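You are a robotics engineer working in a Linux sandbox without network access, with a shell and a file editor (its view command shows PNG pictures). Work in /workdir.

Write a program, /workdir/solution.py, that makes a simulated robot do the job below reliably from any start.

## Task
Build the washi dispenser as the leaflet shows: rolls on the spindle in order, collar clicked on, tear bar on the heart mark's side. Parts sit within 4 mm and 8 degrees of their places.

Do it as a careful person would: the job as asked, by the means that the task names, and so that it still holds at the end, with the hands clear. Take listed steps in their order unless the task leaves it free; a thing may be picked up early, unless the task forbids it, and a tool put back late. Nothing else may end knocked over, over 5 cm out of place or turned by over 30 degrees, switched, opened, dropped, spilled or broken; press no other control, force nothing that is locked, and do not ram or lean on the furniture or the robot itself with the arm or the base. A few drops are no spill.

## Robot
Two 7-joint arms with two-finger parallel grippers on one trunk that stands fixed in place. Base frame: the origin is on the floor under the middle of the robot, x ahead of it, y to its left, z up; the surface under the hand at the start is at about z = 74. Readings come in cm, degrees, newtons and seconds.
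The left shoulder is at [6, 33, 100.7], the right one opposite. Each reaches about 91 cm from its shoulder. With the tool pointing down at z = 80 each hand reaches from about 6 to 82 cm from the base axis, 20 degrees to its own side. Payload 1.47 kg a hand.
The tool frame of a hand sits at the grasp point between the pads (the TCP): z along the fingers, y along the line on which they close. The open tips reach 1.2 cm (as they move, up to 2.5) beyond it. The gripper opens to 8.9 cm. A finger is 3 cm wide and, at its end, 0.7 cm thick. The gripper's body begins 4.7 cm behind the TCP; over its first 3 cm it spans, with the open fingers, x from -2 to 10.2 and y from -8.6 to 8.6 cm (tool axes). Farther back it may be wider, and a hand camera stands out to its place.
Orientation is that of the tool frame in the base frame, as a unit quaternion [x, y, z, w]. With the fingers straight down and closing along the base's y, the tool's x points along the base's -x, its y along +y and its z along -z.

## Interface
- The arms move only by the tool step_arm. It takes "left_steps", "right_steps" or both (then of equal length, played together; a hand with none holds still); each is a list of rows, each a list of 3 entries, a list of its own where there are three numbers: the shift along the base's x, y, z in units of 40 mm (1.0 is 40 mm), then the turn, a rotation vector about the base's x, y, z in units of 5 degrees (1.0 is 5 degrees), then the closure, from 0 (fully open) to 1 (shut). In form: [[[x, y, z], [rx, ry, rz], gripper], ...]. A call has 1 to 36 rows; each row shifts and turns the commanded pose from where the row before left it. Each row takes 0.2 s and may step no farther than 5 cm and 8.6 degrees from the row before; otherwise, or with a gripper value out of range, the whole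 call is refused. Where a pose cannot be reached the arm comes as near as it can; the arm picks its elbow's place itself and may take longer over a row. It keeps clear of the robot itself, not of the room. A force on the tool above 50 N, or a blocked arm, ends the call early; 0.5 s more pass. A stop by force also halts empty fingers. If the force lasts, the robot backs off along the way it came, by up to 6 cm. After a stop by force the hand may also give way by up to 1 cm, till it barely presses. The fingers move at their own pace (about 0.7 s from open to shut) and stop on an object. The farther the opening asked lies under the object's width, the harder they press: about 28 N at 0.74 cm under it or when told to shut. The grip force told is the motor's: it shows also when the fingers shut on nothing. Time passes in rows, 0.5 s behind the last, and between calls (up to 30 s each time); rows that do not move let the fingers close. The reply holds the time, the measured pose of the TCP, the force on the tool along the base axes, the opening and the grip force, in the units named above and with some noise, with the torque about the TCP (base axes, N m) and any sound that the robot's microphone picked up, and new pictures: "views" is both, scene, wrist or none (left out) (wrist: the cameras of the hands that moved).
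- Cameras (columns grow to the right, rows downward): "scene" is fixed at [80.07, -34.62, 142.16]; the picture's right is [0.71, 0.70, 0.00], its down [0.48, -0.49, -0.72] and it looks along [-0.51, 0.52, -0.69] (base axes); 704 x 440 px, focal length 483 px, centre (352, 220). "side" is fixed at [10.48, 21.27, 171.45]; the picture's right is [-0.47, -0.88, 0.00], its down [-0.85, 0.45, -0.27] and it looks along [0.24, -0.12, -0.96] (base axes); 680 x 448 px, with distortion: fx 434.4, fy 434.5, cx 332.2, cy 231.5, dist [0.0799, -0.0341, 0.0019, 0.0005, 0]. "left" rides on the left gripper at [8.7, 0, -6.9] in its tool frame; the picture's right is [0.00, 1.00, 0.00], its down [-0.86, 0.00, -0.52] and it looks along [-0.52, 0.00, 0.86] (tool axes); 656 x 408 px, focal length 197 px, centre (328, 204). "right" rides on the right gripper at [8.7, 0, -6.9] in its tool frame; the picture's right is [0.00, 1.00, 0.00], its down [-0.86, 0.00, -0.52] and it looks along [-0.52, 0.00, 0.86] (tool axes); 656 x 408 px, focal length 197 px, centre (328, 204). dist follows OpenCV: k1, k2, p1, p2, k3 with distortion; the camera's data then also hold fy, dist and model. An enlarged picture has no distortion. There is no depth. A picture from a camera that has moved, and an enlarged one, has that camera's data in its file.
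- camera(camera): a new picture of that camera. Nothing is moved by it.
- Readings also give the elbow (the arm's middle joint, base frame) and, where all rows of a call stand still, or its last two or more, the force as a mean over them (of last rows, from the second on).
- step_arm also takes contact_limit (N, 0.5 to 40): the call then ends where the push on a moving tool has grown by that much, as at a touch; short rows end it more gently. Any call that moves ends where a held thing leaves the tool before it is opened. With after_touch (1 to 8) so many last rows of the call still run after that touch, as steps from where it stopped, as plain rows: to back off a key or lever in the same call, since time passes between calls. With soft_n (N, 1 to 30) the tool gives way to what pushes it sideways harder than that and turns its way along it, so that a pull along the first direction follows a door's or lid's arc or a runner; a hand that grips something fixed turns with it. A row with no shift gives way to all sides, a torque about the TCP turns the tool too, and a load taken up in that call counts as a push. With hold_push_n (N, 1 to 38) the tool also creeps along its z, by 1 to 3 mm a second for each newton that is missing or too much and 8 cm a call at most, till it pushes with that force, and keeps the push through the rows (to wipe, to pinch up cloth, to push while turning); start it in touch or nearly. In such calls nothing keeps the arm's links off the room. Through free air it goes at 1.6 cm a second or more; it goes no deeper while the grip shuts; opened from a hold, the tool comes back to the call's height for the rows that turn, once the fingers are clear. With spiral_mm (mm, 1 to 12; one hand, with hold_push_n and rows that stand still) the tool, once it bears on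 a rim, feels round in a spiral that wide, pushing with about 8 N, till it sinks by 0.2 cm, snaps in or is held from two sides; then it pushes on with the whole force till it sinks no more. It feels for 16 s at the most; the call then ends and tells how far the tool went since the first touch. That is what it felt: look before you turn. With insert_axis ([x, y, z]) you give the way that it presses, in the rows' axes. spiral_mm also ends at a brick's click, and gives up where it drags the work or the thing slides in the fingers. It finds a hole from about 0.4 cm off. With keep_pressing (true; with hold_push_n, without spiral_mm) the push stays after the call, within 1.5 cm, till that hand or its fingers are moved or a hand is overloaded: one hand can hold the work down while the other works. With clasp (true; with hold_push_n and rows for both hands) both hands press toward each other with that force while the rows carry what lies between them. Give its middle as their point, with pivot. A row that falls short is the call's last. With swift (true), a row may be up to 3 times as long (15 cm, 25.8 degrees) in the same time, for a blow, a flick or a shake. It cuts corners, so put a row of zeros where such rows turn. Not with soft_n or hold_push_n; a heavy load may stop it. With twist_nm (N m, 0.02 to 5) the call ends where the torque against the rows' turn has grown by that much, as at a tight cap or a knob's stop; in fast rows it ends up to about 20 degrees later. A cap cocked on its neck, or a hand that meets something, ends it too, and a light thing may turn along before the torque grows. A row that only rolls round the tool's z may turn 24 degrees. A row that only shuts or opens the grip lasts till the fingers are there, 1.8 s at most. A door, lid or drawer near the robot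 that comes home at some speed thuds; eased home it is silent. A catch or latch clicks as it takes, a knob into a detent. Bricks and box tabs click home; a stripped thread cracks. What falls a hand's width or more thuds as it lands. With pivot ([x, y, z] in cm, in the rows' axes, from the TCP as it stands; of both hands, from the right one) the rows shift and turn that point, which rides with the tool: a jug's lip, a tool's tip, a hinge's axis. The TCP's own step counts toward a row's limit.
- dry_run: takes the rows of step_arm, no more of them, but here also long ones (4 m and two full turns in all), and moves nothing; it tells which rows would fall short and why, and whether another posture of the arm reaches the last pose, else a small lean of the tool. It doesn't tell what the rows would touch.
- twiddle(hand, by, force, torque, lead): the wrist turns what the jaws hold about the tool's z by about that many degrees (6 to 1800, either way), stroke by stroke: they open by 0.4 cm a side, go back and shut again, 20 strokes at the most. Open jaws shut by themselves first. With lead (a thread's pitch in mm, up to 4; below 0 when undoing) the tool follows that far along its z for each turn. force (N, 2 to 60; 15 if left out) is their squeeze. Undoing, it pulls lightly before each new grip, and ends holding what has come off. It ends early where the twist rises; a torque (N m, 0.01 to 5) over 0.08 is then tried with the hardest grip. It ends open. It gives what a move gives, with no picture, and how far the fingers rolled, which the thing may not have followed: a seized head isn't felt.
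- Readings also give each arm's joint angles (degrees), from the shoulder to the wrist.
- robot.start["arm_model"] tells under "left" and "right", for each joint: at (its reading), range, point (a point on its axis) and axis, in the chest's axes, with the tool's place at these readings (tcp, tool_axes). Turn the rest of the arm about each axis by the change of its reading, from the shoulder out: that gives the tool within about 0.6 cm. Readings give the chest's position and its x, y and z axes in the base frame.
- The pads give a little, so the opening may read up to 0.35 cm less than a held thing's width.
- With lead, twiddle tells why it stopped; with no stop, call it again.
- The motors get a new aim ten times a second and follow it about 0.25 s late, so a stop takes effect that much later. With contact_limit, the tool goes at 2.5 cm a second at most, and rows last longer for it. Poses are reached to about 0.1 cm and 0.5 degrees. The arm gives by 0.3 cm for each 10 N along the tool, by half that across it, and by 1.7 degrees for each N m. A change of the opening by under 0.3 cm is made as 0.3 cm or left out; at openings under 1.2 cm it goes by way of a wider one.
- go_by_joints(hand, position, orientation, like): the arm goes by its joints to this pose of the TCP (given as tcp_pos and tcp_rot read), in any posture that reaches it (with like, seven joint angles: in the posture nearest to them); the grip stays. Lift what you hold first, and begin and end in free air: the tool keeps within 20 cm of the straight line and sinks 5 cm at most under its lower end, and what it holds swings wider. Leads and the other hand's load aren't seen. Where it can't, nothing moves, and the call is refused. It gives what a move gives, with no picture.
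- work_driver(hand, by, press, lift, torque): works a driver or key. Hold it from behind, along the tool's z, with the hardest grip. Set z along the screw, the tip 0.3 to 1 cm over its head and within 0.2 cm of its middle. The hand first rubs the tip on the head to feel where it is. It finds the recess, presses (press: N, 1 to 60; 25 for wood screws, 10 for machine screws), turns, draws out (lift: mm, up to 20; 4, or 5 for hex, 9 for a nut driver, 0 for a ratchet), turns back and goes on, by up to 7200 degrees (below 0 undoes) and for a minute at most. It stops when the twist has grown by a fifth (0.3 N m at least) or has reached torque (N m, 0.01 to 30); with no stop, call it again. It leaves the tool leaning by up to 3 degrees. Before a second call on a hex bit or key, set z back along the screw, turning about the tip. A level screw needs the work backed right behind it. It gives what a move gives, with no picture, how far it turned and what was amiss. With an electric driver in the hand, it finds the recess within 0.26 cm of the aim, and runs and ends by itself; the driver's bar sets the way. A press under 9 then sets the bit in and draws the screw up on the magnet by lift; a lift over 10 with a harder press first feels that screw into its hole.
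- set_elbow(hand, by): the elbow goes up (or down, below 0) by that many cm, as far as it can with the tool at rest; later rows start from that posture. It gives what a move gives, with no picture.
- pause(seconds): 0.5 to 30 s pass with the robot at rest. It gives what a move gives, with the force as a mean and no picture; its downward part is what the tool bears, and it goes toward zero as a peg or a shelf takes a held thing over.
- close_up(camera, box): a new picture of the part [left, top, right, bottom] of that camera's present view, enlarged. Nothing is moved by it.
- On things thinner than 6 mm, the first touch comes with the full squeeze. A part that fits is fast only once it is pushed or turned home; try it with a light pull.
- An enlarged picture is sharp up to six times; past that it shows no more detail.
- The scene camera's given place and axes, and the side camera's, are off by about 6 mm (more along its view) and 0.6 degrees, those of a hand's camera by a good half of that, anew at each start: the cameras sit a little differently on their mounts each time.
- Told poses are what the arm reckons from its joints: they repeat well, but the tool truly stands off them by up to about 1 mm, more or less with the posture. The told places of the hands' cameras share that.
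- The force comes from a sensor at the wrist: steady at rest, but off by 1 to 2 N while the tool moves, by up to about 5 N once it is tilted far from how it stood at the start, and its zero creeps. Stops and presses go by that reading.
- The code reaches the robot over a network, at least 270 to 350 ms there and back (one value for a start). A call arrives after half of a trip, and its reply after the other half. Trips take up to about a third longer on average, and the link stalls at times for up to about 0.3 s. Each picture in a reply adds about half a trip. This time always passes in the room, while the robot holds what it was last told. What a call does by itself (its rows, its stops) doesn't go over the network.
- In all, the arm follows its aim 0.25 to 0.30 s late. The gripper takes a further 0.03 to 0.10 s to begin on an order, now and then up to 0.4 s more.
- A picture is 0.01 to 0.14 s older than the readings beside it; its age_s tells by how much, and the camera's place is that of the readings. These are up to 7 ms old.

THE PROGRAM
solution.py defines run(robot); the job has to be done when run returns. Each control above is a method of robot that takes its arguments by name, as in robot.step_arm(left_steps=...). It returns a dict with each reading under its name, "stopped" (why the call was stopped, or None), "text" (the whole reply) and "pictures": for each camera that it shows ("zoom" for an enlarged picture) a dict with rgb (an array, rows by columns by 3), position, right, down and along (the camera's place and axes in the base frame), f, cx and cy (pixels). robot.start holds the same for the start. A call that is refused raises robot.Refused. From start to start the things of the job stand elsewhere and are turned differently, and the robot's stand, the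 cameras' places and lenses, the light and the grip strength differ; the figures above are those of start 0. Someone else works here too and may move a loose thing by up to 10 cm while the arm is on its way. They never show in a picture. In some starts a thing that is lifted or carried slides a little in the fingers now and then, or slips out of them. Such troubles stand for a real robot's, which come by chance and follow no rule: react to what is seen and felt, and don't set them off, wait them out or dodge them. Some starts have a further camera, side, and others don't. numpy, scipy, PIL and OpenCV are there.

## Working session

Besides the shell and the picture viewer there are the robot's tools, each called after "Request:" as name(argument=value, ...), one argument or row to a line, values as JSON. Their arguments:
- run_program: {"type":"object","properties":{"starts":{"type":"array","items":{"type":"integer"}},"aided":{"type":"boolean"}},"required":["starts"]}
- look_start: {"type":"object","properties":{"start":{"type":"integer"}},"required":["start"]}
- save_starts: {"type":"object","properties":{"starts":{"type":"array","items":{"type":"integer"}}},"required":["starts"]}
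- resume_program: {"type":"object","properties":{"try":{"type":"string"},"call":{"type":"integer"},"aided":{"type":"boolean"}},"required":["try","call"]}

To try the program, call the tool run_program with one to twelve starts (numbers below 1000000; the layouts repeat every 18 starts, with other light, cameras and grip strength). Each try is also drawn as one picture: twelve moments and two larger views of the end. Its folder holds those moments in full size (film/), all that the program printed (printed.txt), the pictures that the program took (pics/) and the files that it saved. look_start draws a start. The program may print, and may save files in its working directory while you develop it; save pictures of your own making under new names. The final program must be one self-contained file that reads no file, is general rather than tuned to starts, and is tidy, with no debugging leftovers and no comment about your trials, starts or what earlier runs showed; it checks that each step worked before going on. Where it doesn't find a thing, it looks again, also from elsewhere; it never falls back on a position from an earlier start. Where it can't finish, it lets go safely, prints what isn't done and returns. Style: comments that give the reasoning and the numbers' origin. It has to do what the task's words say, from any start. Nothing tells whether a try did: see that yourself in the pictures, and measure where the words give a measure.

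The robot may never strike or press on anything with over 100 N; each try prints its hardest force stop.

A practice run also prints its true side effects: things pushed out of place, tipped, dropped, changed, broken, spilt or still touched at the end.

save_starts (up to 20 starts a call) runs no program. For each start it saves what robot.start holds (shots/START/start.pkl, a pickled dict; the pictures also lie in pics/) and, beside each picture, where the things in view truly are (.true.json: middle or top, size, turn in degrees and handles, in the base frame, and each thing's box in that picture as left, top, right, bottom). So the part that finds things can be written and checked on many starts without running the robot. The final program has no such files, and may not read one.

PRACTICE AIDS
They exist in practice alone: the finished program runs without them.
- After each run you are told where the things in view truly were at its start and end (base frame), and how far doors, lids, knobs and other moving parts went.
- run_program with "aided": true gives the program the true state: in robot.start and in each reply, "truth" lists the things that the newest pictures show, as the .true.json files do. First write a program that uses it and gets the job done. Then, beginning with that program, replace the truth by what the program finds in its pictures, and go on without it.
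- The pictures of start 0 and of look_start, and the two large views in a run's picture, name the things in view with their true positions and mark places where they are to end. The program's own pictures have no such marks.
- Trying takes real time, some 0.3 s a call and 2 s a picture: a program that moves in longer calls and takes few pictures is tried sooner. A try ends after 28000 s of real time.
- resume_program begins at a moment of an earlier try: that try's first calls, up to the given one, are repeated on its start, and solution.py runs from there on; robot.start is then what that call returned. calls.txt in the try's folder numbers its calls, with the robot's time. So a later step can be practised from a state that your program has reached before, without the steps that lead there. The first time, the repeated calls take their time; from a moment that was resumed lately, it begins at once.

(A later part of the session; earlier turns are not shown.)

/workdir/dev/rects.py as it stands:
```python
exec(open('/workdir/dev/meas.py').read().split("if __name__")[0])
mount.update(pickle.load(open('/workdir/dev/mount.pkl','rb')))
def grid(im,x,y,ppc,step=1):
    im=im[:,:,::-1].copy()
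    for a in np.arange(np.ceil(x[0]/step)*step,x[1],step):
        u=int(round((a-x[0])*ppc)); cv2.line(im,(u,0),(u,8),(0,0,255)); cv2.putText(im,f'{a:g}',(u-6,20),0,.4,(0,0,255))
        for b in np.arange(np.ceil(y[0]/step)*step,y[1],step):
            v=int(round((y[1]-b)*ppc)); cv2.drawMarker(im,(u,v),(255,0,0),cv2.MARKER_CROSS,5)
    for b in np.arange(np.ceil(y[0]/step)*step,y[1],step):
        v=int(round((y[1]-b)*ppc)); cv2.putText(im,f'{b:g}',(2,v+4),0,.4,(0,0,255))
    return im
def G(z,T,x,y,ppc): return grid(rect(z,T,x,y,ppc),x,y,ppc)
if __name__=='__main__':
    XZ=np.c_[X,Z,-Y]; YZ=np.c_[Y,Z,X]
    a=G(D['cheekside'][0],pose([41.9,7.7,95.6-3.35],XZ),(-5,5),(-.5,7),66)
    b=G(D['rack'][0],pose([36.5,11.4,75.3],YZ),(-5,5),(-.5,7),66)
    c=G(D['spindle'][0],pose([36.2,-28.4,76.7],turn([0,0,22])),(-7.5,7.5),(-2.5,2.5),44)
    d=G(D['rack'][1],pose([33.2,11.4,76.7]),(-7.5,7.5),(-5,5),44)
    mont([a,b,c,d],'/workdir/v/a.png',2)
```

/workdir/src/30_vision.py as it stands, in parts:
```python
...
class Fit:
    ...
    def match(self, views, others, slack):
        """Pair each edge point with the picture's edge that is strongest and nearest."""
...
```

```bash
cd /workdir; cat mont.py; python mont.py v/a.png 2 656 runs/010_start13/o253_sight.jpg runs/010_start13/o254_sight.jpg runs/010_start13/o262_collar.jpg runs/010_start13/o316_spindle.jpg
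```

```text
import sys,cv2,numpy as np
def mont(files,out,cols=2,w=None,lab=True):
    ims=[]
    for f in files:
        im=cv2.imread(f) if isinstance(f,str) else f
        if w: im=cv2.resize(im,(w,int(im.shape[0]*w/im.shape[1])),interpolation=cv2.INTER_AREA)
        if lab and isinstance(f,str): cv2.putText(im,f.split('/')[-1][:-4],(4,14),0,.5,(0,0,255),1)
        ims.append(im)
    H=max(i.shape[0] for i in ims);W=max(i.shape[1] for i in ims)
    rows=(len(ims)+cols-1)//cols
    M=np.zeros((rows*H,cols*W,3),np.uint8)
    for k,im in enumerate(ims): M[k//cols*H:k//cols*H+im.shape[0],k%cols*W:k%cols*W+im.shape[1]]=im
    cv2.imwrite(out,M)
if __name__=='__main__':
    mont(sys.argv[4:],sys.argv[1],int(sys.argv[2]),int(sys.argv[3]) or None)
```

View /workdir/v/a.png

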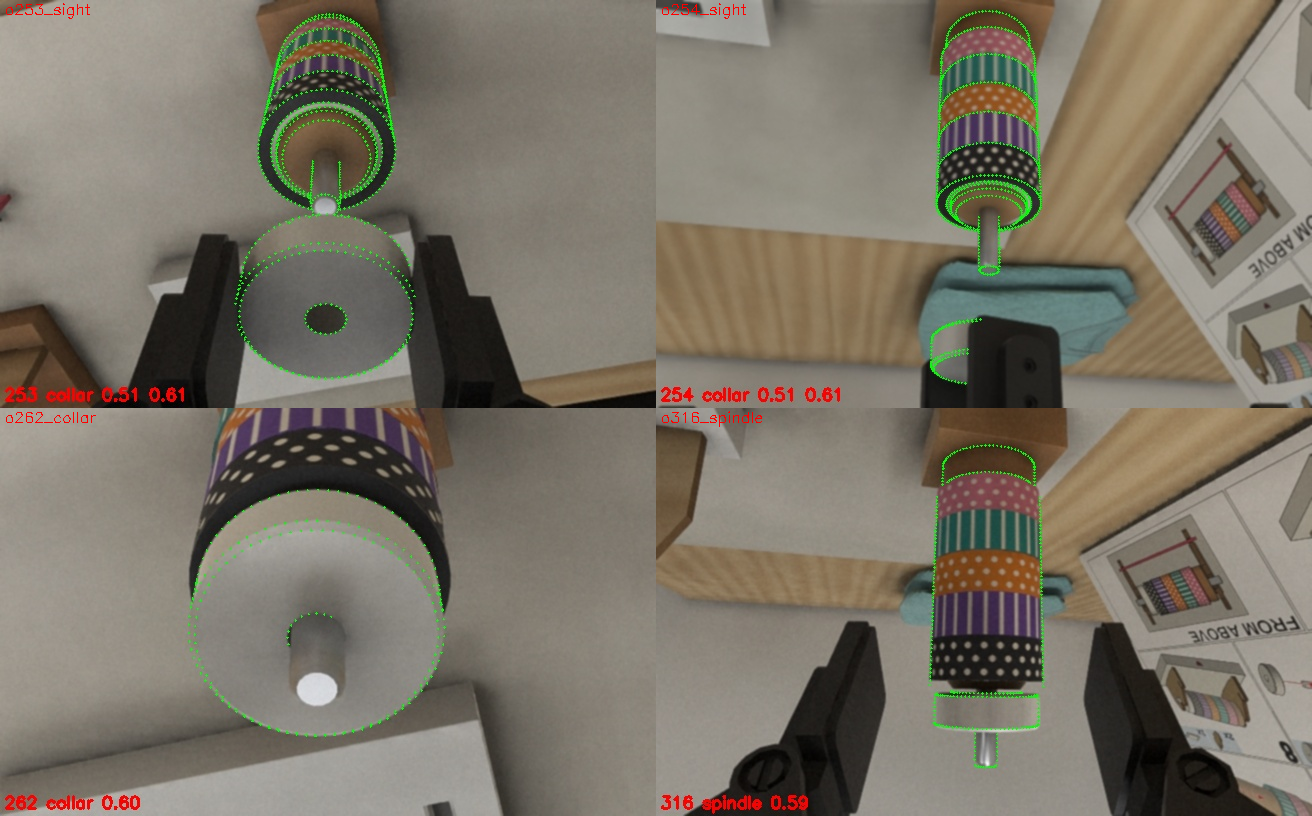

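```bash
cd /workdir; awk '/PLAN pink/,/PLAN collar/' runs/010_start13/log.txt | grep -v TEXT | grep -v swing | sed 's/stopped in row \([0-9]*\).*/STOP \1/' | cut -c1-175 | head -120
```

```text
[108s #63] PLAN pink roll right [ 27. -17.   0. 156.  -1.  61.  -3.] w 4.2 G [-0.16  0.    2.19] [ 0.34  0.   -0.94] open 6.0 2.5s
[117s #65]   open right 6.0 -> 5.96 0.0 F [0.5, 0.2, 0.7]
[117s #66] examine pink roll 0.81 287 [ 25.3 -23.5  75.8] [ 0. -0.  1.] d [0.18 0.19]
[120s #67]   line right [ 26.46 -22.86  81.23] err [-0.04 -0.05  0.06] [ 0.04  0.21 -0.16] F [0.6, -0.1, 0.7] w 5.96 
[122s #68]   line right [ 25.41 -23.45  77.95] err [-0.    0.02  0.04] [-0.1   0.29 -0.15] F [0.6, 0.2, 1.4] w 5.96 
[124s #69]   open right 3.2 -> 3.88 27.0 F [0.2, 0.1, 1.1]
[126s #70]   line right [ 25.42 -23.45  80.5 ] err [-0.05 -0.02 -0.02] [0. 0. 0.] F [0.4, 0.0, 0.8] w 3.88 
[128s #71]   line right [ 25.42 -23.45  84.5 ] err [-0.03 -0.03  0.03] [ 0.11  0.03 -0.02] F [0.6, -0.2, 0.2] w 3.88 
[134s #76] sight pink roll 2 0.55 397 [-0.19 -0.17  0.21 -0.35 -1.18  0.05] | host 0.55 638 [-0.12 -0.01 -0.16  0.42 -0.39 -0.  ] | obs [array([ 0.21,  0.04, -0.29])]
[138s #77]   line right [ 49.19 -13.35  89.59] err [0.01 0.07 0.03] [ 0.16  0.13 -0.08] F [0.2, 0.3, 0.1] w 3.84 
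[140s #78]   line right [ 49.18 -13.42  88.99] err [ 0.03  0.06 -0.  ] [ 0.17  0.11 -0.24] F [0.0, 0.6, 0.1] w 3.84 
[142s #79]   line right [ 49.17 -13.4   84.02] err [0.06 0.08 4.36] [ 0.16  0.13 -0.08] F [-0.3, 0.3, 0.2] w 4.04 STOP 7
[142s #79] LOWER pink roll False height 3.23125 off [0.04 0.03 4.36]
[144s #80]   line right [ 49.19 -13.35  92.69] err [-0.   -0.    0.12] [ 0.25  0.07 -0.07] F [0.0, 0.5, 0.4] w 4.08 
[149s #84] sight pink roll 2 0.61 525 [ 0.42  0.09 -0.48  1.36 -9.67 -0.43] | host 0.48 699 [-0.08  0.08  0.11 -0.13 -0.52 -0.  ] | obs [array([-0.03,  0.06,  0.11])]
[155s #88] sight pink roll 2 0.61 345 [-0.04  0.02  0.09  0.12 -0.18 -0.  ] | host 0.48 693 [ 0.02  0.13  0.05 -0.86  0.46  0.  ] | obs [array([-0.12,  0.07,  0.15])]
[159s #89]   line right [ 48.82 -13.76  89.48] err [ 0.03  0.1  -0.02] [-0.44 -0.11  0.03] F [0.5, 0.3, 0.3] w 4.08 
[160s #90]   line right [ 48.79 -13.85  88.88] err [0.02 0.05 0.  ] [-0.55 -0.13  0.15] F [0.0, -0.4, 0.5] w 4.08 
[166s #91]   line right [ 48.8  -13.81  84.2 ] err [0.01 0.04 0.15] [-0.44 -0.1   0.14] F [0.3, 0.0, 0.9] w 4.08 
[166s #91] LOWER pink roll True height 3.5250000000000004 off [-0.01 -0.01  0.15]
[168s #92]   open right 4.88 -> 4.88 0.0 F [0.1, 0.0, 0.6]
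[170s #93]   line right [ 49.2  -13.47  87.31] err [0.09 0.04 0.22] [-0.53 -0.26 -0.06] F [-0.1, -0.1, 0.3] w 4.88 
[171s #94]   line right [ 49.46 -13.26  89.28] err [-0.    0.06  0.16] [-0.45 -0.12 -0.07] F [0.0, -0.1, 0.5] w 4.88 
[173s #95]   open right 8.9 -> 8.88 0.1 F [0.2, 0.0, 0.6]
[173s #96] examine pink roll 0.63 184 [ 49.12 -13.64  78.82] [-0. -0.  1.] d [0.28 0.43]
[173s #96] PLAN teal roll right [ 63. -26.   2. 166. -21.  45.  52.] w 4.2 G [-0.16  0.    2.19] [ 0.34  0.   -0.94] open 6.0 1.2s
[184s #100]   open right 6.0 -> 6.0 0.1 F [-0.8, 0.5, -0.4]
[184s #101] examine teal roll 0.76 287 [ 23.7  -12.7   75.65] [-0.5  -0.    0.87] d [0.16 0.32]
[186s #102]   line right [ 22.   -12.01  81.03] err [ 0.01 -0.04 -0.08] [ 0.3   0.   -0.32] F [-0.4, 0.5, -0.1] w 6.0 
[189s #103]   line right [ 22.73 -12.6   77.66] err [ 0.04  0.07 -0.  ] [ 0.43 -0.08 -0.29] F [-0.2, 0.6, 0.0] w 6.0 
[191s #104]   open right 3.2 -> 3.76 25.8 F [-0.3, 0.7, 0.1]
[194s #105]   line right [ 22.77 -12.52  80.16] err [ 0.03  0.04 -0.03] [0. 0. 0.] F [-0.5, 0.4, -0.5] w 3.76 
[195s #106]   line right [ 22.77 -12.52  84.16] err [ 0.07  0.05 -0.03] [0.11 0.03 0.01] F [0.1, 0.4, -0.3] w 3.76 
[203s #111] sight teal roll 2 0.52 313 [-0.23 -0.01  0.1   1.01 -7.39 -0.41] | host 0.52 914 [-0.03  0.05 -0.07 -0.28 -0.53  0.  ] | obs [array([ 0.09,  0.41, -0.27])]
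[212s #116] sight teal roll 2 0.54 360 [-0.12  0.02  0.29  0.26 -1.25 -0.06] | host 0.52 864 [-0.16 -0.15 -0.13  0.21 -0.57 -0.  ] | obs [array([-0.34,  0.  , -0.15])]
[216s #117]   line right [ 49.27 -13.53  89.7 ] err [-0.04  0.04  0.02] [-0.18 -0.51  0.05] F [0.5, 0.0, 0.5] w 3.76 
[217s #118]   line right [ 49.3  -13.56  89.1 ] err [-0.05 -0.01 -0.06] [-0.2  -0.39  0.05] F [0.1, -0.1, 0.7] w 3.76 
[219s #119]   line right [ 49.32 -13.52  84.14] err [-0.07  0.03  4.47] [-0.2  -0.39  0.05] F [0.2, -0.1, 1.3] w 3.8 STOP 6
[219s #119] LOWER teal roll False height 1.7454545454545456 off [-0.02  0.04  4.47]
[221s #120]   line right [ 49.27 -13.53  92.8 ] err [ 0.07 -0.07  0.08] [-0.15  0.2   0.16] F [0.6, -0.2, 0.3] w 3.8 
[226s #124] sight teal roll 2 0.46 329 [ 0.21  0.   -0.3  -0.13  0.94  0.02] | host 0.53 855 [ 0.11  0.05  0.11 -0.3   0.42 -0.  ] | obs [array([-0.19,  0.07, -0.22])]
[230s #125]   line right [ 49.17 -13.63  89.56] err [0.07 0.04 0.02] [-0.15  0.09  0.04] F [0.4, -0.2, 0.7] w 3.8 
[232s #126]   line right [ 49.1  -13.67  88.96] err [0.04 0.02 0.04] [-0.26  0.1   0.05] F [0.4, -0.6, 0.5] w 3.8 
[234s #127]   line right [ 49.13 -13.65  83.71] err [0.07 0.1  4.76] [-0.26  0.1   0.05] F [0.4, -0.3, 0.7] w 4.0 STOP 6
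[234s #127] LOWER teal roll False height 1.4545454545454548 off [0.03 0.08 4.76]
[236s #128]   line right [ 49.17 -13.63  92.66] err [-0.03 -0.04  0.08] [-0.15  0.09  0.04] F [0.2, 0.3, 0.3] w 4.04 
[238s #131] sight teal roll 2 0.64 371 [ 0.17  0.07 -0.12 -0.14  0.31  0.05] | host 0.49 932 [ 0.13  0.    0.17  0.64  0.72 -0.  ] | obs [array([0.  , 0.03, 0.15])]
[243s #132]   line right [ 49.19 -13.55  89.64] err [ 0.03  0.04 -0.05] [-0.06 -0.01  0.04] F [0.1, -0.2, 0.3] w 4.04 
[244s #133]   line right [ 49.16 -13.58  89.04] err [-0.06  0.07 -0.06] [-0.06 -0.01  0.04] F [0.2, -0.4, 0.1] w 4.04 
[250s #134]   line right [ 49.25 -13.62  84.08] err [-0.12  0.1  -0.14] [-0.21 -0.07  0.05] F [0.5, -0.4, 0.5] w 4.04 
[250s #134] LOWER teal roll True height 1.7454545454545456 off [-0.06  0.03 -0.14]
[251s #135]   open right 4.84 -> 4.88 0.1 F [0.3, -0.1, 0.3]
[253s #136]   line right [ 49.65 -13.97  86.87] err [-0.04  0.03 -0.1 ] [0. 0. 0.] F [-0.3, -0.3, 0.1] w 4.88 
[255s #137]   line right [ 50.   -14.27  88.82] err [-0.09  0.03 -0.09] [ 0.11 -0.04 -0.01] F [-0.1, -0.7, 0.1] w 4.88 
[256s #138]   open right 8.9 -> 8.88 0.0 F [0.1, -0.6, 0.1]
[256s #139] examine teal roll 0.7 170 [ 49.06 -13.59  80.3 ] [-0. -0.  1.] d [0.17 0.51]
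[256s #139] PLAN orange roll right [ 16.  -1.   0. 141.   1.  39. 106.] w 4.2 G [0.   0.   1.93] [ 0.  0. -1.] open 6.0 0.8s
[265s #143]   open right 6.0 -> 6.0 0.1 F [0.0, -0.2, 0.5]
[265s #144] examine orange roll 0.82 283 [ 44.48 -21.67  75.8 ] [ 0. -0.  1.] d [0.15 0.45]
[268s #145]   line right [ 44.49 -21.64  81.18] err [ 0.01 -0.07  0.04] [-0.2  -0.04 -0.16] F [-0.1, 0.2, 0.7] w 6.0 
[270s #146]   line right [ 44.48 -21.64  77.68] err [ 0.02 -0.08 -0.06] [-0.2  -0.04 -0.16] F [-0.1, -0.3, 0.4] w 6.0 
[272s #147]   open right 3.2 -> 3.84 26.2 F [-0.1, 0.1, 0.5]
[274s #148]   line right [ 44.52 -21.73  80.16] err [ 0.01 -0.01  0.01] [0. 0. 0.] F [0.1, -0.2, -0.1] w 3.84 
[276s #149]   line right [ 44.52 -21.73  84.16] err [ 0.03 -0.03 -0.04] [0.16 0.   0.  ] F [0.2, 0.0, -0.1] w 3.84 
[281s #154] sight orange roll 2 0.42 460 [-0.02  0.04  0.07  0.71 -0.09 -0.01] | host 0.5 1051 [-0.04  0.07 -0.   -1.41 -0.14  0.  ] | obs [array([-0.08,  0.1 , -0.24])]
[286s #155]   line right [ 49.14 -13.62  89.41] err [-0.   -0.02  0.02] [-0.04 -0.16  0.01] F [0.2, -0.1, -0.2] w 3.84 
[287s #156]   line right [ 49.14 -13.59  88.81] err [-0.01 -0.06  0.  ] [-0.04 -0.16  0.01] F [-0.5, -0.1, 0.3] w 3.84 
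[293s #157]   line right [ 49.15 -13.56  84.17] err [ 0.01 -0.03  0.1 ] [-0.04 -0.16  0.01] F [0.0, -0.4, 0.2] w 4.16 
[293s #157] LOWER orange roll True height 0.5666666666666668 off [0.02 0.03 0.1 ]
[294s #158]   open right 4.96 -> 4.96 0.1 F [-0.4, -0.3, 0.0]
[296s #159]   line right [ 49.2  -13.51  87.27] err [0.01 0.   0.15] [ 0.   -0.16  0.  ] F [0.2, -0.2, 0.2] w 4.96 
[298s #160]   line right [ 49.23 -13.46  89.27] err [-0.05 -0.07  0.17] [0. 0. 0.] F [-0.5, 0.3, -0.1] w 4.96 
[299s #161]   open right 8.9 -> 8.88 0.0 F [-0.3, 0.3, 0.2]
[299s #162] examine orange roll 0.72 191 [ 49.11 -13.68  81.82] [0. 0. 1.] d [0.24 1.01]
[299s #162] PLAN purple roll right [  64.    1.   -0.  139.    0.   39. -116.] w 4.2 G [0.   0.   1.93] [ 0.  0. -1.] open 6.0 0.8s
[314s #166]   open right 6.0 -> 6.0 0.1 F [0.3, -0.1, 0.4]
[314s #167] examine purple roll 0.83 283 [24.44  4.18 75.82] [0. 0. 1.] d [0.3  0.16]
[317s #168]   line right [24.5   4.19 81.17] err [-0.03 -0.08 -0.02] [-0.1  -0.07 -0.11] F [0.0, -0.1, -0.1] w 6.0 
[319s #169]   line right [24.49  4.18 77.67] err [-0.04 -0.06 -0.02] [ 0.13 -0.07  0.23] F [0.2, -0.4, 0.1] w 6.0 
[321s #170]   open right 3.2 -> 3.84 26.0 F [0.2, -0.3, 0.4]
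[324s #171]   line right [24.45  4.11 80.18] err [-0.06 -0.03 -0.05] [0. 0. 0.] F [0.0, -0.4, -0.1] w 3.84 
[325s #172]   line right [24.45  4.11 84.18] err [-0.08 -0.06 -0.05] [ 0.46  0.12 -0.  ] F [0.5, -0.1, 0.3] w 3.84 
[336s #177] sight purple roll 2 0.46 361 [-0.19  0.16 -0.01  0.09 -0.3  -0.01] | host 0.53 1234 [ 0.01 -0.1   0.1   0.98 -0.03  0.  ] | obs [array([-0.07, -0.01, -0.05])]
[340s #178]   line right [ 49.37 -13.67  89.45] err [-0.03 -0.01  0.03] [ 0.05 -0.01  0.11] F [-0.2, -0.5, 0.0] w 3.84 
[342s #179]   line right [ 49.41 -13.66  88.85] err [-0.06 -0.01 -0.04] [-0.05  0.03  0.11] F [0.0, -0.1, 0.4] w 3.84 
[344s #180]   line right [ 49.43 -13.66  84.69] err [-0.    0.04  3.54] [-0.05  0.03  0.15] F [-0.5, -0.5, 0.9] w 3.84 STOP 7
[344s #180] LOWER purple roll False height 0.0 off [0.06 0.05 3.08]
[346s #181]   line right [ 49.37 -13.67  92.55] err [-0.08 -0.02 -0.01] [ 0.01 -0.12  0.15] F [-0.4, -0.1, 0.0] w 3.84 
[353s #185] sight purple roll 2 0.49 411 [-0.16 -0.2   0.1   0.23 -0.6   0.07] | host 0.51 1238 [ 0.03 -0.   -0.01 -0.17  0.29  0.  ] | obs [array([ 0.01, -0.24, -0.3 ])]
[357s #186]   line right [ 49.25 -13.28  89.54] err [-0.01 -0.05 -0.  ] [0.05 0.07 0.42] F [-0.1, -0.2, 0.0] w 3.84 
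[358s #187]   line right [ 49.25 -13.23  88.94] err [-0.03  0.03  0.05] [0.05 0.07 0.42] F [-0.4, -0.1, -0.3] w 3.84 
[361s #188]   line right [ 49.28 -13.31  84.78] err [0.01 0.06 3.39] [0.05 0.07 0.42] F [-0.3, 0.0, 0.0] w 4.08 STOP 8
[361s #188] LOWER purple roll False height 0.0 off [0.04 0.03 2.93]
[363s #189]   line right [ 49.25 -13.28  92.64] err [-0.09  0.05  0.08] [-0.04  0.   -0.09] F [-0.3, 0.2, -0.2] w 4.12 
[370s #193] sight purple roll 2 0.6 485 [ 0.28  0.16 -0.17 -0.39 -2.22 -0.08] | host 0.51 1215 [-0.04  0.02  0.07  0.23 -0.11 -0.  ] | obs [array([-0.07, -0.19,  0.07])]
[375s #194]   line right [ 49.23 -13.65  89.43] err [-0.04  0.04  0.01] [0.21 0.05 0.01] F [-0.1, 0.2, 0.4] w 4.04 
[376s #195]   line right [ 49.28 -13.69  88.83] err [-0.07 -0.06  0.  ] [0.21 0.05 0.01] F [0.0, -0.3, 0.0] w 4.04 
[381s #196]   line right [ 49.3  -13.58  84.67] err [-0.04 -0.11  0.47] [0.21 0.05 0.01] F [-0.7, -0.2, 1.0] w 4.04 STOP 21
[381s #196] LOWER purple roll True height 0.0 off [ 0.03 -0.04  0.01]
[383s #197]   open right 4.84 -> 4.88 0.1 F [-0.1, 0.0, 0.3]
[385s #198]   line right [ 49.29 -13.54  88.13] err [ 0.01  0.05 -0.04] [ 0.   -0.16  0.  ] F [-0.1, 0.3, 0.2] w 4.88 
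[386s #199]   line right [ 49.32 -13.44  90.12] err [-0.04  0.05  0.06] [ 0.16 -0.16  0.  ] F [-0.4, 0.0, 0.4] w 4.88 
[388s #200]   open right 8.9 -> 8.88 0.2 F [-0.4, 0.1, 0.3]
[388s #201] examine purple roll 0.74 158 [ 49.14 -13.64  83.3 ] [-0.  0.  1.] d [0.06 0.52]
[388s #201] PLAN black roll right [ 13.  12.   0. 125.   0.  43. -48.] w 4.2 G [0.   0.   1.93] [ 0.  0. -1.] open 6.0 0.8s
[398s #204]   open right 6.0 -> 6.0 0.0 F [-0.3, -0.2, -0.1]
[398s #205] examine black roll 0.83 283 [ 52.62 -22.63  75.83] [0. 0. 1.] d [0.19 0.43]
[400s #206]   line right [ 52.59 -22.66  81.17] err [-0.03  0.01  0.01] [ 0.14 -0.13  0.  ] F [-0.2, 0.0, -0.2] w 6.0 
[403s #207]   line right [ 52.59 -22.67  77.67] err [-0.    0.02 -0.03] [ 0.14 -0.13  0.  ] F [-0.1, 0.2, 0.1] w 6.0 
[405s #208]   open right 3.2 -> 3.8 25.6 F [-0.1, 0.2, 0.4]
[407s #209]   line right [ 52.6  -22.66  80.18] err [0.02 0.02 0.02] [ 0.06 -0.1  -0.  ] F [-0.2, -0.2, -0.5] w 3.8 
[409s #210]   line right [ 52.6  -22.66  84.18] err [-0.07  0.05 -0.02] [0. 0. 0.] F [0.3, -0.1, 0.4] w 3.8 
[415s #215] sight black roll 2 0.48 351 [-0.07  0.05  0.04  1.07 -0.42  0.01] | host 0.54 1395 [ 0.08  0.01 -0.01 -0.34  0.15  0.  ] | obs [array([-0.03, -0.27, -0.12])]
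[419s #216]   line right [ 49.19 -13.48  89.54] err [0.08 0.03 0.03] [ 0.18  0.25 -0.52] F [-0.3, -0.3, 0.5] w 3.8 
[420s #217]   line right [ 49.1  -13.5   88.94] err [0.1  0.   0.01] [ 0.18  0.25 -0.52] F [-0.2, 0.0, -0.1] w 3.8 
[423s #218]   line right [ 49.09 -13.48  86.28] err [ 0.12 -0.02  1.95] [ 0.18  0.25 -0.52] F [-0.1, -0.3, 0.7] w 3.8 STOP 8
[423s #218] LOWER black roll False height 0.0 off [ 0.02 -0.02  1.49]
[425s #219]   line right [ 49.19 -13.48  92.64] err [-0.01 -0.04 -0.02] [ 0.23  0.14 -0.01] F [0.6, -0.1, 0.2] w 3.8 
[432s #223] sight black roll 2 0.48 453 [ 0.18  0.12 -0.1  -0.31  0.6  -0.04] | host 0.54 1386 [-0.04  0.   -0.    0.23  0.16 -0.  ] | obs [array([-0.09, -0.04, -0.09])]
[436s #224]   line right [ 49.36 -13.5   89.44] err [-0.   -0.11  0.07] [-0.21 -0.01  0.  ] F [0.1, -0.3, 0.0] w 3.8 
```

```bash
cd /workdir; cp solution.py /tmp/sol_dev.py; cat > solution.py <<'E'
import numpy as np,re
def run(robot):
    c=1-2.8/8.9
    def show(tag,r):
        x=[l for l in r['text'].split('\n') if not re.match(r'(time|left_|right_|chest|right joints)',l) and l.strip()]
        print(tag,r['time'],r['right_tcp_pos'],r['right_tcp_rot'],r['right_ft_force'],r['right_gripper_width'],x,[k for k in r if 'sound' in k])
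    def pic():
        robot.close_up(camera='left',box=[230,120,430,245])
    show('s',robot.start)
    r=robot.step_arm(right_steps=[[[0,0,-0.2/4],[0,0,0],c]]*24,contact_limit=4); show('touch',r); pic()
    for n in (8,15,20,25,30,36):
        r=robot.step_arm(right_steps=[[[0,0,0],[0,0,0],c]]*8,hold_push_n=n); show(n,r)
        if n in(15,36): pic()
    r=robot.step_arm(right_steps=[[[0,0,0.2/4],[0,0,0],c]]*6); show('up',r); pic()
    r=robot.step_arm(right_steps=[[[0,0,0.2/4],[0,0,0],c]]*4); show('up',r); pic()
    print(list(r))
E
ls v | head -80 | tr '\n' ' '
```

```text
a.png b.png m0.png m1.png m2.png 
```

Request:
resume_program(
  try="010_start13",
  call=256,
)

```text
start 13: the program ran to its end; ended at 533 s after 14 calls; force stops 0; side effects: washi roll black is still touched; washi collar is still touched; picture: runs/011_start13/film.png
truly, at the start (base frame, cm): dispenser cheek middle [30.2, 11.4, 78.7], turned -90.0 degrees; dispenser cheek middle [36.2, 11.4, 78.7], turned -90.0 degrees; tear bar middle [45.7, 11.0, 76.5], turned -90.0 degrees; roll spindle middle [36.3, -28.6, 76.7], turned -68.0 degrees; washi roll middle [25.4, -23.5, 75.8], turned 119.0 degrees; washi roll middle [23.8, -12.6, 75.7], turned -127.0 degrees; washi roll middle [44.6, -21.5, 75.8], turned -38.0 degrees; washi roll middle [24.5, 4.3, 75.8], turned 51.0 degrees; washi roll middle [52.7, -22.5, 75.8], turned -101.0 degrees; spindle collar middle [48.9, -6.7, 75.6], turned -33.0 degrees; folded teal t-shirt middle [58.2, -48.4, 77.0], turned -89.0 degrees; folded teal t-shirt middle [58.8, -47.9, 75.0], turned -91.0 degrees; dispenser base middle [34.2, -8.0, 76.0], turned -90.0 degrees; dispenser kit board middle [39.2, -8.0, 75.4], turned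 -90.0 degrees; dispenser leaflet middle [72.4, -10.3, 87.3], turned -91.0 degrees; yellow t-shirt middle [61.4, 33.3, 77.7], its own corners (two of the hem, then the upper outer ends) [[62.8, 28.4, 74.5], [56.8, 30.2, 74.6], [52.7, 33.1, 74.5], [62.7, 36.8, 74.6]], the middle of its top edge [56.8, 31.5, 79.1], 18% lying open
truly, at the end (base frame, cm): dispenser cheek middle [30.2, 11.4, 78.7], turned -90.0 degrees; dispenser cheek middle [36.2, 11.4, 78.7], turned -90.0 degrees; tear bar middle [45.7, 11.0, 76.5], turned -90.0 degrees; roll spindle middle [49.3, -13.4, 81.9], turned 44.0 degrees; washi roll middle [49.3, -13.4, 78.8], turned 102.0 degrees; washi roll middle [49.3, -13.4, 80.3], turned 148.0 degrees; washi roll middle [49.3, -13.4, 81.8], turned -39.0 degrees; washi roll middle [49.3, -13.4, 83.3], turned 136.0 degrees; washi roll middle [49.3, -13.4, 84.8], turned -30.0 degrees; spindle collar middle [49.2, -13.4, 86.6], turned 71.0 degrees; dispenser kit board middle [39.2, -8.0, 75.4], turned -90.0 degrees; dispenser base middle [34.2, -8.0, 76.0], turned -90.0 degrees; dispenser leaflet middle [72.4, -10.3, 87.3], turned -91.0 degrees; folded teal t-shirt middle [58.2, -48.4, 77.0], turned -89.0 degrees; folded teal t-shirt middle [58.8, -47.9, 75.0], turned -91.0 degrees; yellow t-shirt middle [61.4, 33.3, 77.7], its own corners (two of the hem, then the upper outer ends) [[62.8, 28.4, 74.5], [56.8, 30.2, 74.6], [52.7, 33.1, 74.5], [62.7, 36.8, 74.6]], the middle of its top edge [56.8, 31.5, 79.1], 18% lying open
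s 507.0 [49.29, -13.7, 91.52] [0.991, -0.131, -0.003, -0.001] [0.0, -0.2, -0.3] 3.8 [] []
touch 511.3 [49.35, -13.63, 88.65] [0.991, -0.131, -0.003, -0.001] [-0.7, -0.5, 0.7] 3.8 ["stopped in row 17 (right hand): the force on the tool changed by as much as was asked; the commanded pose now lies on the row's line, as far along as the tool got"] []
8 514.3 [49.39, -13.57, 88.65] [0.991, -0.131, -0.002, -0.002] [-1.8, -1.2, 8.1] 3.8 [] []
15 516.8 [49.51, -13.55, 88.66] [0.991, -0.131, 0.001, -0.003] [-2.2, -1.2, 13.9] 3.8 [] []
20 519.8 [49.66, -13.48, 88.46] [0.991, -0.131, 0.003, -0.004] [-3.4, -1.6, 19.6] 3.8 [] []
25 522.3 [49.69, -13.53, 87.99] [0.991, -0.131, 0.003, -0.002] [-4.6, -2.8, 25.6] 3.8 ['heard: snap'] []
30 524.8 [49.77, -13.5, 87.86] [0.991, -0.132, 0.003, 0.0] [-6.2, -4.3, 30.1] 3.76 [] []
36 527.2 [49.81, -13.47, 87.82] [0.991, -0.132, 0.004, -0.001] [-7.1, -4.9, 35.1] 3.8 [] []
up 530.0 [49.59, -13.56, 87.8] [0.991, -0.132, 0.004, -0.005] [-2.3, -2.4, 16.2] 3.76 [] []
up 532.5 [49.43, -13.6, 87.92] [0.992, -0.129, -0.001, -0.004] [0.3, -0.4, 5.3] 3.76 ['heard: pop'] []
['stopped', 'text', 'time', 'left_tcp_pos', 'left_tcp_rot', 'left_ft_force', 'left_ft_torque', 'left_gripper_width', 'left_gripper_force', 'left_joint angles', 'left_elbow', 'right_tcp_pos', 'right_tcp_rot', 'right_ft_force', 'right_ft_torque', 'right_gripper_width', 'right_gripper_force', 'right_joint angles', 'right_elbow', "right joints allow a turn about the tool's z of", 'chest position', 'chest axes', 'heard', 'pictures']
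```

```bash
cd /workdir; cat > solution.py <<'E'
import numpy as np,re
def run(robot):
    def show(tag,r):
        x=[l for l in r['text'].split('\n') if not re.match(r'(time|left_|right_|chest|right joints)',l) and l.strip()]
        print(tag,r['time'],r['right_tcp_pos'],r['right_ft_force'],r['right_gripper_width'],r['right_gripper_force'],x,repr(r.get('heard')))
    def g(w,n=2): 
        r=robot.step_arm(right_steps=[[[0,0,0],[0,0,0],1-w/8.9]]*n); return r
    for w in (4.3,4.25,4.2,4.15,4.1,4.05,4.0,3.9,3.7):
        show(w,g(w)); g(6)
    show('hold',g(4.1))
    c=1-4.1/8.9
    show('up',robot.step_arm(right_steps=[[[0,0,.2],[0,0,0],c]]*8))
    robot.close_up(camera='right',box=[230,170,430,295])
    show('mv',robot.step_arm(right_steps=[[[0.4,0,.2],[0,0,0.5],c]]*8))
    robot.close_up(camera='right',box=[230,170,430,295])
    show('tight',g(3.2))
    robot.close_up(camera='right',box=[230,170,430,295])
    show('loose',g(4.1))
    robot.close_up(camera='right',box=[230,170,430,295])
E
```

```text
(no output)
```

Request:
resume_program(
  try="010_start13",
  call=68,
)

```text
start 13: the program ran to its end; ended at 163 s after 27 calls; force stops 0; side effects: none; picture: runs/012_start13/film.png
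truly, at the start (base frame, cm): dispenser cheek middle [30.2, 11.4, 78.7], turned -90.0 degrees; dispenser cheek middle [36.2, 11.4, 78.7], turned -90.0 degrees; tear bar middle [45.7, 11.0, 76.5], turned -90.0 degrees; roll spindle middle [36.3, -28.6, 76.7], turned -68.0 degrees; washi roll middle [25.4, -23.5, 75.8], turned 119.0 degrees; washi roll middle [23.8, -12.6, 75.7], turned -127.0 degrees; washi roll middle [44.6, -21.5, 75.8], turned -38.0 degrees; washi roll middle [24.5, 4.3, 75.8], turned 51.0 degrees; washi roll middle [52.7, -22.5, 75.8], turned -101.0 degrees; spindle collar middle [48.9, -6.7, 75.6], turned -33.0 degrees; folded teal t-shirt middle [58.2, -48.4, 77.0], turned -89.0 degrees; folded teal t-shirt middle [58.8, -47.9, 75.0], turned -91.0 degrees; dispenser base middle [34.2, -8.0, 76.0], turned -90.0 degrees; dispenser kit board middle [39.2, -8.0, 75.4], turned -90.0 degrees; dispenser leaflet middle [72.4, -10.3, 87.3], turned -91.0 degrees; yellow t-shirt middle [61.4, 33.3, 77.7], its own corners (two of the hem, then the upper outer ends) [[62.8, 28.4, 74.5], [56.8, 30.2, 74.6], [52.7, 33.1, 74.5], [62.7, 36.8, 74.6]], the middle of its top edge [56.8, 31.5, 79.1], 18% lying open
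truly, at the end (base frame, cm): dispenser cheek middle [30.2, 11.4, 78.7], turned -90.0 degrees; dispenser cheek middle [36.2, 11.4, 78.7], turned -90.0 degrees; tear bar middle [45.7, 11.0, 76.5], turned -90.0 degrees; roll spindle middle [49.2, -13.4, 81.9], turned 45.0 degrees; washi roll middle [38.2, -23.4, 75.8], turned 138.0 degrees; washi roll middle [23.8, -12.6, 75.7], turned -127.0 degrees; washi roll middle [44.6, -21.5, 75.8], turned -38.0 degrees; washi roll middle [24.5, 4.3, 75.8], turned 51.0 degrees; washi roll middle [52.7, -22.5, 75.8], turned -101.0 degrees; spindle collar middle [48.9, -6.7, 75.6], turned -33.0 degrees; dispenser base middle [34.2, -8.0, 76.0], turned -90.0 degrees; dispenser kit board middle [39.2, -8.0, 75.4], turned -90.0 degrees; dispenser leaflet middle [72.4, -10.3, 87.3], turned -91.0 degrees; folded teal t-shirt middle [58.2, -48.4, 77.0], turned -89.0 degrees; folded teal t-shirt middle [58.8, -47.9, 75.0], turned -91.0 degrees; yellow t-shirt middle [61.4, 33.3, 77.7], its own corners (two of the hem, then the upper outer ends) [[62.8, 28.4, 74.5], [56.8, 30.2, 74.6], [52.7, 33.1, 74.5], [62.7, 36.8, 74.6]], the middle of its top edge [56.8, 31.5, 79.1], 18% lying open
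4.3 123.5 [25.39, -23.45, 77.99] [0.7, 0.4, 0.8] 4.24 0.0 [] None
4.25 126.7 [25.39, -23.45, 77.99] [0.3, 0.0, 1.0] 4.24 0.0 [] None
4.2 129.9 [25.39, -23.45, 77.99] [0.3, 0.1, 0.9] 4.2 1.2 [] None
4.15 132.9 [25.39, -23.45, 77.99] [0.0, 0.0, 1.2] 4.2 0.2 [] None
4.1 135.9 [25.39, -23.45, 77.99] [0.4, 0.2, 1.3] 4.16 0.7 [] None
4.05 138.9 [25.39, -23.45, 78.01] [0.4, 0.0, 1.5] 4.12 2.7 [] None
4.0 142.7 [25.39, -23.45, 77.95] [0.4, 0.2, 0.8] 4.12 1.2 ['stopped in row 2 (right hand): the held thing left the tool; the commanded pose is now the measured one'] None
3.9 145.9 [25.4, -23.45, 77.98] [0.3, 0.2, 1.0] 4.08 5.3 [] None
3.7 149.1 [25.4, -23.44, 78.0] [0.6, 0.1, 1.3] 4.0 11.3 [] None
hold 152.1 [25.41, -23.44, 78.0] [0.4, 0.1, 1.0] 4.16 1.0 [] None
up 154.6 [25.39, -23.44, 84.37] [0.2, -0.2, 0.5] 4.16 0.9 [] None
mv 157.8 [38.22, -23.48, 90.83] [0.7, 0.4, 0.5] 4.16 1.5 [] None
tight 160.3 [38.23, -23.4, 90.79] [0.7, 0.0, 0.9] 3.88 26.4 [] None
loose 162.3 [38.23, -23.4, 90.8] [0.7, -0.1, 0.4] 4.12 0.1 ['heard: thud'] 'thud'
```

```bash
cd /workdir; cat dev/env.py dev/pfit.py dev/t6.py; python - <<'E'
import json,glob
d=json.load(open(sorted(glob.glob('shots/13/pics/*right.true.json')+glob.glob('shots/13/*right.true.json'))[0]))
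for t in (d if isinstance(d,list) else d['things']): print({k:v for k,v in t.items() if k!='box'})
E
```

```text
import sys,glob,pickle,json,time; sys.path.insert(0,'/workdir')
for _f in sorted(glob.glob('/workdir/src/*.py')): exec(compile(open(_f).read(),_f,'exec'))
from mont import mont
np.set_printoptions(precision=2,suppress=True,linewidth=160)
def overlay(view,items,others=(),text=''):
    im=np.uint8(view.rgb[:,:,::-1]).copy()
    for sh,T in items:
        for u in view.trace(sh,T,[o for o in others if o[0] is not sh])[1]: cv2.circle(im,tuple(int(a) for a in np.round(u*8)),7,(0,255,0),-1,shift=3)
    cv2.putText(im,text,(4,400),0,.55,(0,0,255),2)
    return im
exec(open('/workdir/dev/rects.py').read().split("if __name__=='__main__':\n    XZ")[0])
def pfit(name,Zs,T0,build,p0,reaches=(6,4,3,2),draw=None,fix=[]):
    keys=list(p0); x=np.r_[np.zeros(6*len(Zs)),[p0[k] for k in keys]]; n=len(Zs)
    def rows(x,i,S=None):
        T=nudged(nudged(T0,np.r_[0,0,0,x[3:6]]),np.r_[x[6*i:6*i+3],0,0,0])
        S=S or build(**dict(zip(keys,x[6*n:])))
        eye=carry(inv(T),camT(Zs[i])[:3,3]); return T,S,S.outline(eye),eye
    for reach in reaches:
        M=[]
        for i,z in enumerate(Zs):
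            T,S,E,eye=rows(x,i); idx=np.where(~S.hides(E[:,:3],eye,-.012))[0]
            P,uv,nn=match(z,E[idx],T,reach)
            ii=[idx[np.argmin(np.abs(E[idx,:3]-p).sum(1))] for p in P]; M.append((np.array(ii),uv,nn))
        def res(x):
            S=build(**dict(zip(keys,x[6*n:]))); o=[]
            for i,z in enumerate(Zs):
                T,_,E,_=rows(x,i,S); ii,uv,nn=M[i]
                o.append(((proj(z,carry(T,E[ii,:3]))-uv)*nn).sum(1)); o.append((x[6*i:6*i+3]-x[:3])*10)
            o.append(x[:6*n]*.1); o.append(x[fix]*100); o.append((x[6*n:]-list(p0.values()))*3)
            return np.concatenate(o)
        r=least_squares(res,x,loss='cauchy',f_scale=.7); x=r.x
    print(name,'pos',rows(x,0)[0][:3,3].round(2),x[3:6].round(1),{k:round(float(v),3) for k,v in zip(keys,x[6*n:])},'med',np.median(np.abs(r.fun)).round(2))
    out=[]
    for i,z in enumerate(Zs):
        T,S,E,eye=rows(x,i); im=z['rgb'][:,:,::-1].copy()
        for u in proj(z,carry(T,E[~S.hides(E[:,:3],eye,-.012),:3])): cv2.circle(im,tuple(np.round(u*8).astype(int)),6,(0,255,0),-1,shift=3)
        out.append(im)
    return out
class FS(Shape):  # fixed counts
    def line(s,a,b,bright=(0,0,0),count=14):
        a,b=np.array(a,float),np.array(b,float); P=a+np.outer((np.arange(count)+1)/(count+1),b-a)
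        s.edges=np.vstack([s.edges,np.c_[P,np.tile(np.r_[unit(b-a),bright],(count,1))]]); return s
    def circle(s,r,z,bright=0):
        t=np.linspace(0,2*np.pi,48,endpoint=False); o=np.c_[np.cos(t),np.sin(t),0*t]
        s.edges=np.vstack([s.edges,np.c_[r*o+z*Z,np.cross(Z,o),0*o]]); return s
    def outline(s,eye):
        rows=[s.edges];d=np.hypot(*eye[:2])
        for r,lo,hi in s.tubes:
            z=np.linspace(lo,hi,16)[1:-1]
            for sd in(-1,1):
                t=np.arctan2(eye[1],eye[0])+sd*np.arccos(min(1,r/d)); rows.append([r*np.cos(t),r*np.sin(t),0,0,0,1,0,0,0]+np.outer(z,np.eye(9)[2]))
        return np.vstack(rows)
def roll(a,b): return FS().rod(2.1,-1.5,0,False).circle(2.1,0).circle(a,0).circle(b,0).circle(2.1,-1.5)
def collar(a,h,c): return FS().rod(1.8,-1.2,0,False).rod(1.9,-1.1,-.1,False).circle(a,0).circle(h,0).circle(1.9,-c)
def block(w,h,c,d): return FS().box((-2.5,2.5),(-2.5,2.5),(-1.8,-.2)).frame((-w,w),(-w,w),0).circle(c,0).circle(h,-d)
def base(y,l,w,d,L,W):
    s=FS().box((-5.2,5.2),(-7.2,7.2),(-2,-.2)).frame((-5.2,5.2),(-7.2,7.2),0)
    for k in(-y,y): s.frame((-l,l),(k-w,k+w),-d).frame((-L,L),(k-W,k+W),0)
    return s
def spindle(z0,z1,z2,r,rp,c,c2):
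    s=FS().rod(rp,-6.45,z0).rod(1.9,z0+c2,z1-c2).rod(r,z1,z2-c).rod(r-c,z1,z2,False).rod(rp,z2,6.45)
    return s.circle(1.9,z0+c2).circle(1.9,z1-c2).circle(1.9-c2,z0).circle(r-c,z2).circle(r,z2-c).circle(rp-.05,-6.5).circle(rp-.05,6.5)
def cheek(x0,x1,n0,n1,nz,s0,s1,sz,st,t0,t1,hs,hb,top):
    pts=[(x0,0),(x0,st-.2),(x0+.25,st),(s0-.15,st),(s0,st-.2),(s0,sz),(s1,sz),(s1,st-.2),(s1+.2,hs),(t0,top),(n0-.3,top),(n0,top-.5),(n0,nz),(n1,nz),(n1,top-.5),(n1+.3,top),(t1,top),(x1,hb),(x1,0)]
    s=FS().box((x0,x1),(-.3,.3),(0,2))
    for a,b in zip(pts,pts[1:]): s.line((a[0],.3,a[1]),(b[0],.3,b[1]),count=max(2,int(np.hypot(*np.subtract(PT[pts.index(a)],PT[pts.index(a)+1]))*8)) if PT else 3)
    if not PT: PT.extend(pts)
    return s
PT=[]
if __name__=='__main__':
    o=pfit('roll',D['roll'],pose([44.52,-21.62,76.5]),roll,dict(a=1.55,b=1.69),(9,5,3,2))[1:2]
    o+=pfit('collar',D['collar'],pose([48.82,-6.85,76.2]),collar,dict(a=1.8,h=.43,c=.1),(9,5,3,2))[1:2]
    o+=pfit('block',D['block'],pose([49.1,-13.63,76.8]),block,dict(w=2.48,h=.43,c=.54,d=.1),(8,5,3,2))[1:2]
    pfit('base',D['base'],pose([34.15,-8.02,77]),base,dict(y=5.6,l=2.52,w=.32,d=.1,L=2.62,W=.42),(4,2,2))
    R=turn([0,0,22])@turn([0,-93,0])
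    o+=pfit('spindle',D['spindle'],pose([36.2,-28.6,76.7],R),spindle,dict(z0=-5.1,z1=-3.9,z2=4.0,r=1.5,rp=.4,c=.25,c2=.08),(8,5,3,2,2))
    p=dict(x0=-4.2,x1=4.4,n0=.95,n1=1.8,nz=3.62,s0=-3.22,s1=-2.88,sz=2.2,st=3.5,t0=-.6,t1=3.15,hs=3.55,hb=3.2,top=5.3); cheek(**p)
    o+=pfit('cheek',D['rack'][:1],pose([36.2,11.55,76.75],turn([0,0,-90])),cheek,p,(5,3,2),fix=[3,4,5,1])
    mont(o,'/workdir/v/a.png',2)
exec(open('/workdir/dev/env.py').read())
def views(D):
    out=[]
    for s in D['S']:
        o='left' if s['side']=='right' else 'right'
        out.append(View(s['pic'],D['mounts'][s['side']],hand_at(s['tools'][s['side']],8.9)[:2]+hand_at(s['tools'][o],8.9)))
    return out
if __name__=='__main__':
  ims=[];L=[]
  for f in sorted(glob.glob('/workdir/runs/00[78]*/survey.pkl')):
    D=pickle.load(open(f,'rb'))
    if len(D['S'])<12: continue
    V=views(D)
    r=[Fit(BASE,D['base'],[.3,.3,.5,.3,.3,1]).settle([v]) for v in V[-4:-1]]
    print(f[-22:-11],[(np.round(a.pose[:3,3]-D['base'][:3,3],2).tolist(),round(float(a.score),2)) for a in r if a.count>150])
    if len(ims)<9: ims+=[np.uint8(s['pic']['rgb'][:,:,::-1]) for s in D['S'][-4:-1]]
    L.append(np.uint8(D['S'][-1]['pic']['rgb'][::-1,::-1,::-1]))
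  mont(ims,'/workdir/v/a.png',3,600); mont(L,'/workdir/v/b.png',3,600)
{'name': 'dispenser cheek', 'centre': [30.2, 11.4, 78.7], 'size': [8.6, 0.6, 6.7], 'yaw': -90.0, 'tilt': 0, 'foot_top_z': [75.3, 82.0]}
{'name': 'dispenser cheek', 'centre': [36.2, 11.4, 78.7], 'size': [8.6, 0.6, 6.7], 'yaw': -90.0, 'tilt': 0, 'foot_top_z': [75.3, 82.0]}
{'name': 'tear bar', 'centre': [45.7, 11.0, 76.5], 'size': [12.8, 0.3, 2.2], 'yaw': -90.0, 'tilt': 0, 'foot_top_z': [75.4, 77.6]}
{'name': 'roll spindle', 'centre': [36.3, -28.6, 76.7], 'size': [3.8, 3.8, 13.0], 'yaw': -68.0, 'tilt': 93, 'foot_top_z': [74.5, 78.9]}
{'name': 'washi roll', 'centre': [25.4, -23.5, 75.8], 'size': [4.2, 4.2, 1.5], 'yaw': 119.0, 'tilt': 0, 'foot_top_z': [75.0, 76.5]}
{'name': 'washi roll', 'centre': [23.8, -12.6, 75.7], 'size': [4.2, 4.2, 1.5], 'yaw': -127.0, 'tilt': 30, 'foot_top_z': [73.5, 77.8]}
{'name': 'washi roll', 'centre': [44.6, -21.5, 75.8], 'size': [4.2, 4.2, 1.5], 'yaw': -38.0, 'tilt': 0, 'foot_top_z': [75.0, 76.5]}
{'name': 'washi roll', 'centre': [24.5, 4.3, 75.8], 'size': [4.2, 4.2, 1.5], 'yaw': 51.0, 'tilt': 0, 'foot_top_z': [75.0, 76.5]}
{'name': 'washi roll', 'centre': [52.7, -22.5, 75.8], 'size': [4.2, 4.2, 1.5], 'yaw': -101.0, 'tilt': 0, 'foot_top_z': [75.0, 76.5]}
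{'name': 'spindle collar', 'centre': [48.9, -6.7, 75.6], 'size': [3.8, 3.8, 1.2], 'yaw': -33.0, 'tilt': 0, 'foot_top_z': [75.0, 76.2]}
{'name': 'folded teal t-shirt', 'centre': [58.2, -48.4, 77.0], 'size': [18.0, 19.9, 2.0], 'yaw': -89.0, 'tilt': 0, 'foot_top_z': [76.0, 78.1]}
{'name': 'folded teal t-shirt', 'centre': [58.8, -47.9, 75.0], 'size': [18.0, 19.9, 2.0], 'yaw': -91.0, 'tilt': 0, 'foot_top_z': [73.7, 76.2]}
{'name': 'dispenser base', 'centre': [34.2, -8.0, 76.0], 'size': [14.4, 10.4, 2.0], 'yaw': -90.0, 'tilt': 0, 'foot_top_z': [75.0, 77.0]}
{'name': 'dispenser kit board', 'centre': [39.2, -8.0, 75.4], 'size': [56.0, 30.0, 2.8], 'yaw': -90.0, 'tilt': 0, 'foot_top_z': [74.0, 76.8]}
{'name': 'dispenser leaflet', 'centre': [72.4, -10.3, 87.3], 'size': [42.0, 19.3, 26.5], 'yaw': -91.0, 'tilt': 0, 'foot_top_z': [74.0, 100.5]}
{'name': 'yellow t-shirt', 'centre': [61.4, 33.3, 77.7], 'corners': [[51.6, 33.0, 74.8], [64.0, 24.0, 74.7], [68.8, 36.0, 81.0], [62.6, 42.1, 75.4]], 'top_z': 84.4, 'own_corners': [[62.8, 28.4, 74.5], [56.8, 30.2, 74.6], [52.7, 33.1, 74.5], [62.7, 36.8, 74.6]], 'lies_open': 0.18, 'neck': [56.8, 31.5, 79.1]}
```

```bash
cd /workdir; R=runs/010_start13; python mont.py v/a.png 3 600 $R/o044_spindle.jpg $R/o054_sight.jpg $R/o055_sight.jpg $R/o063_spindle.jpg $R/o075_sight.jpg $R/o076_sight.jpg $R/o276_sight.jpg $R/o277_sight.jpg $R/o289_first.jpg
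```

```text
(no output)
```

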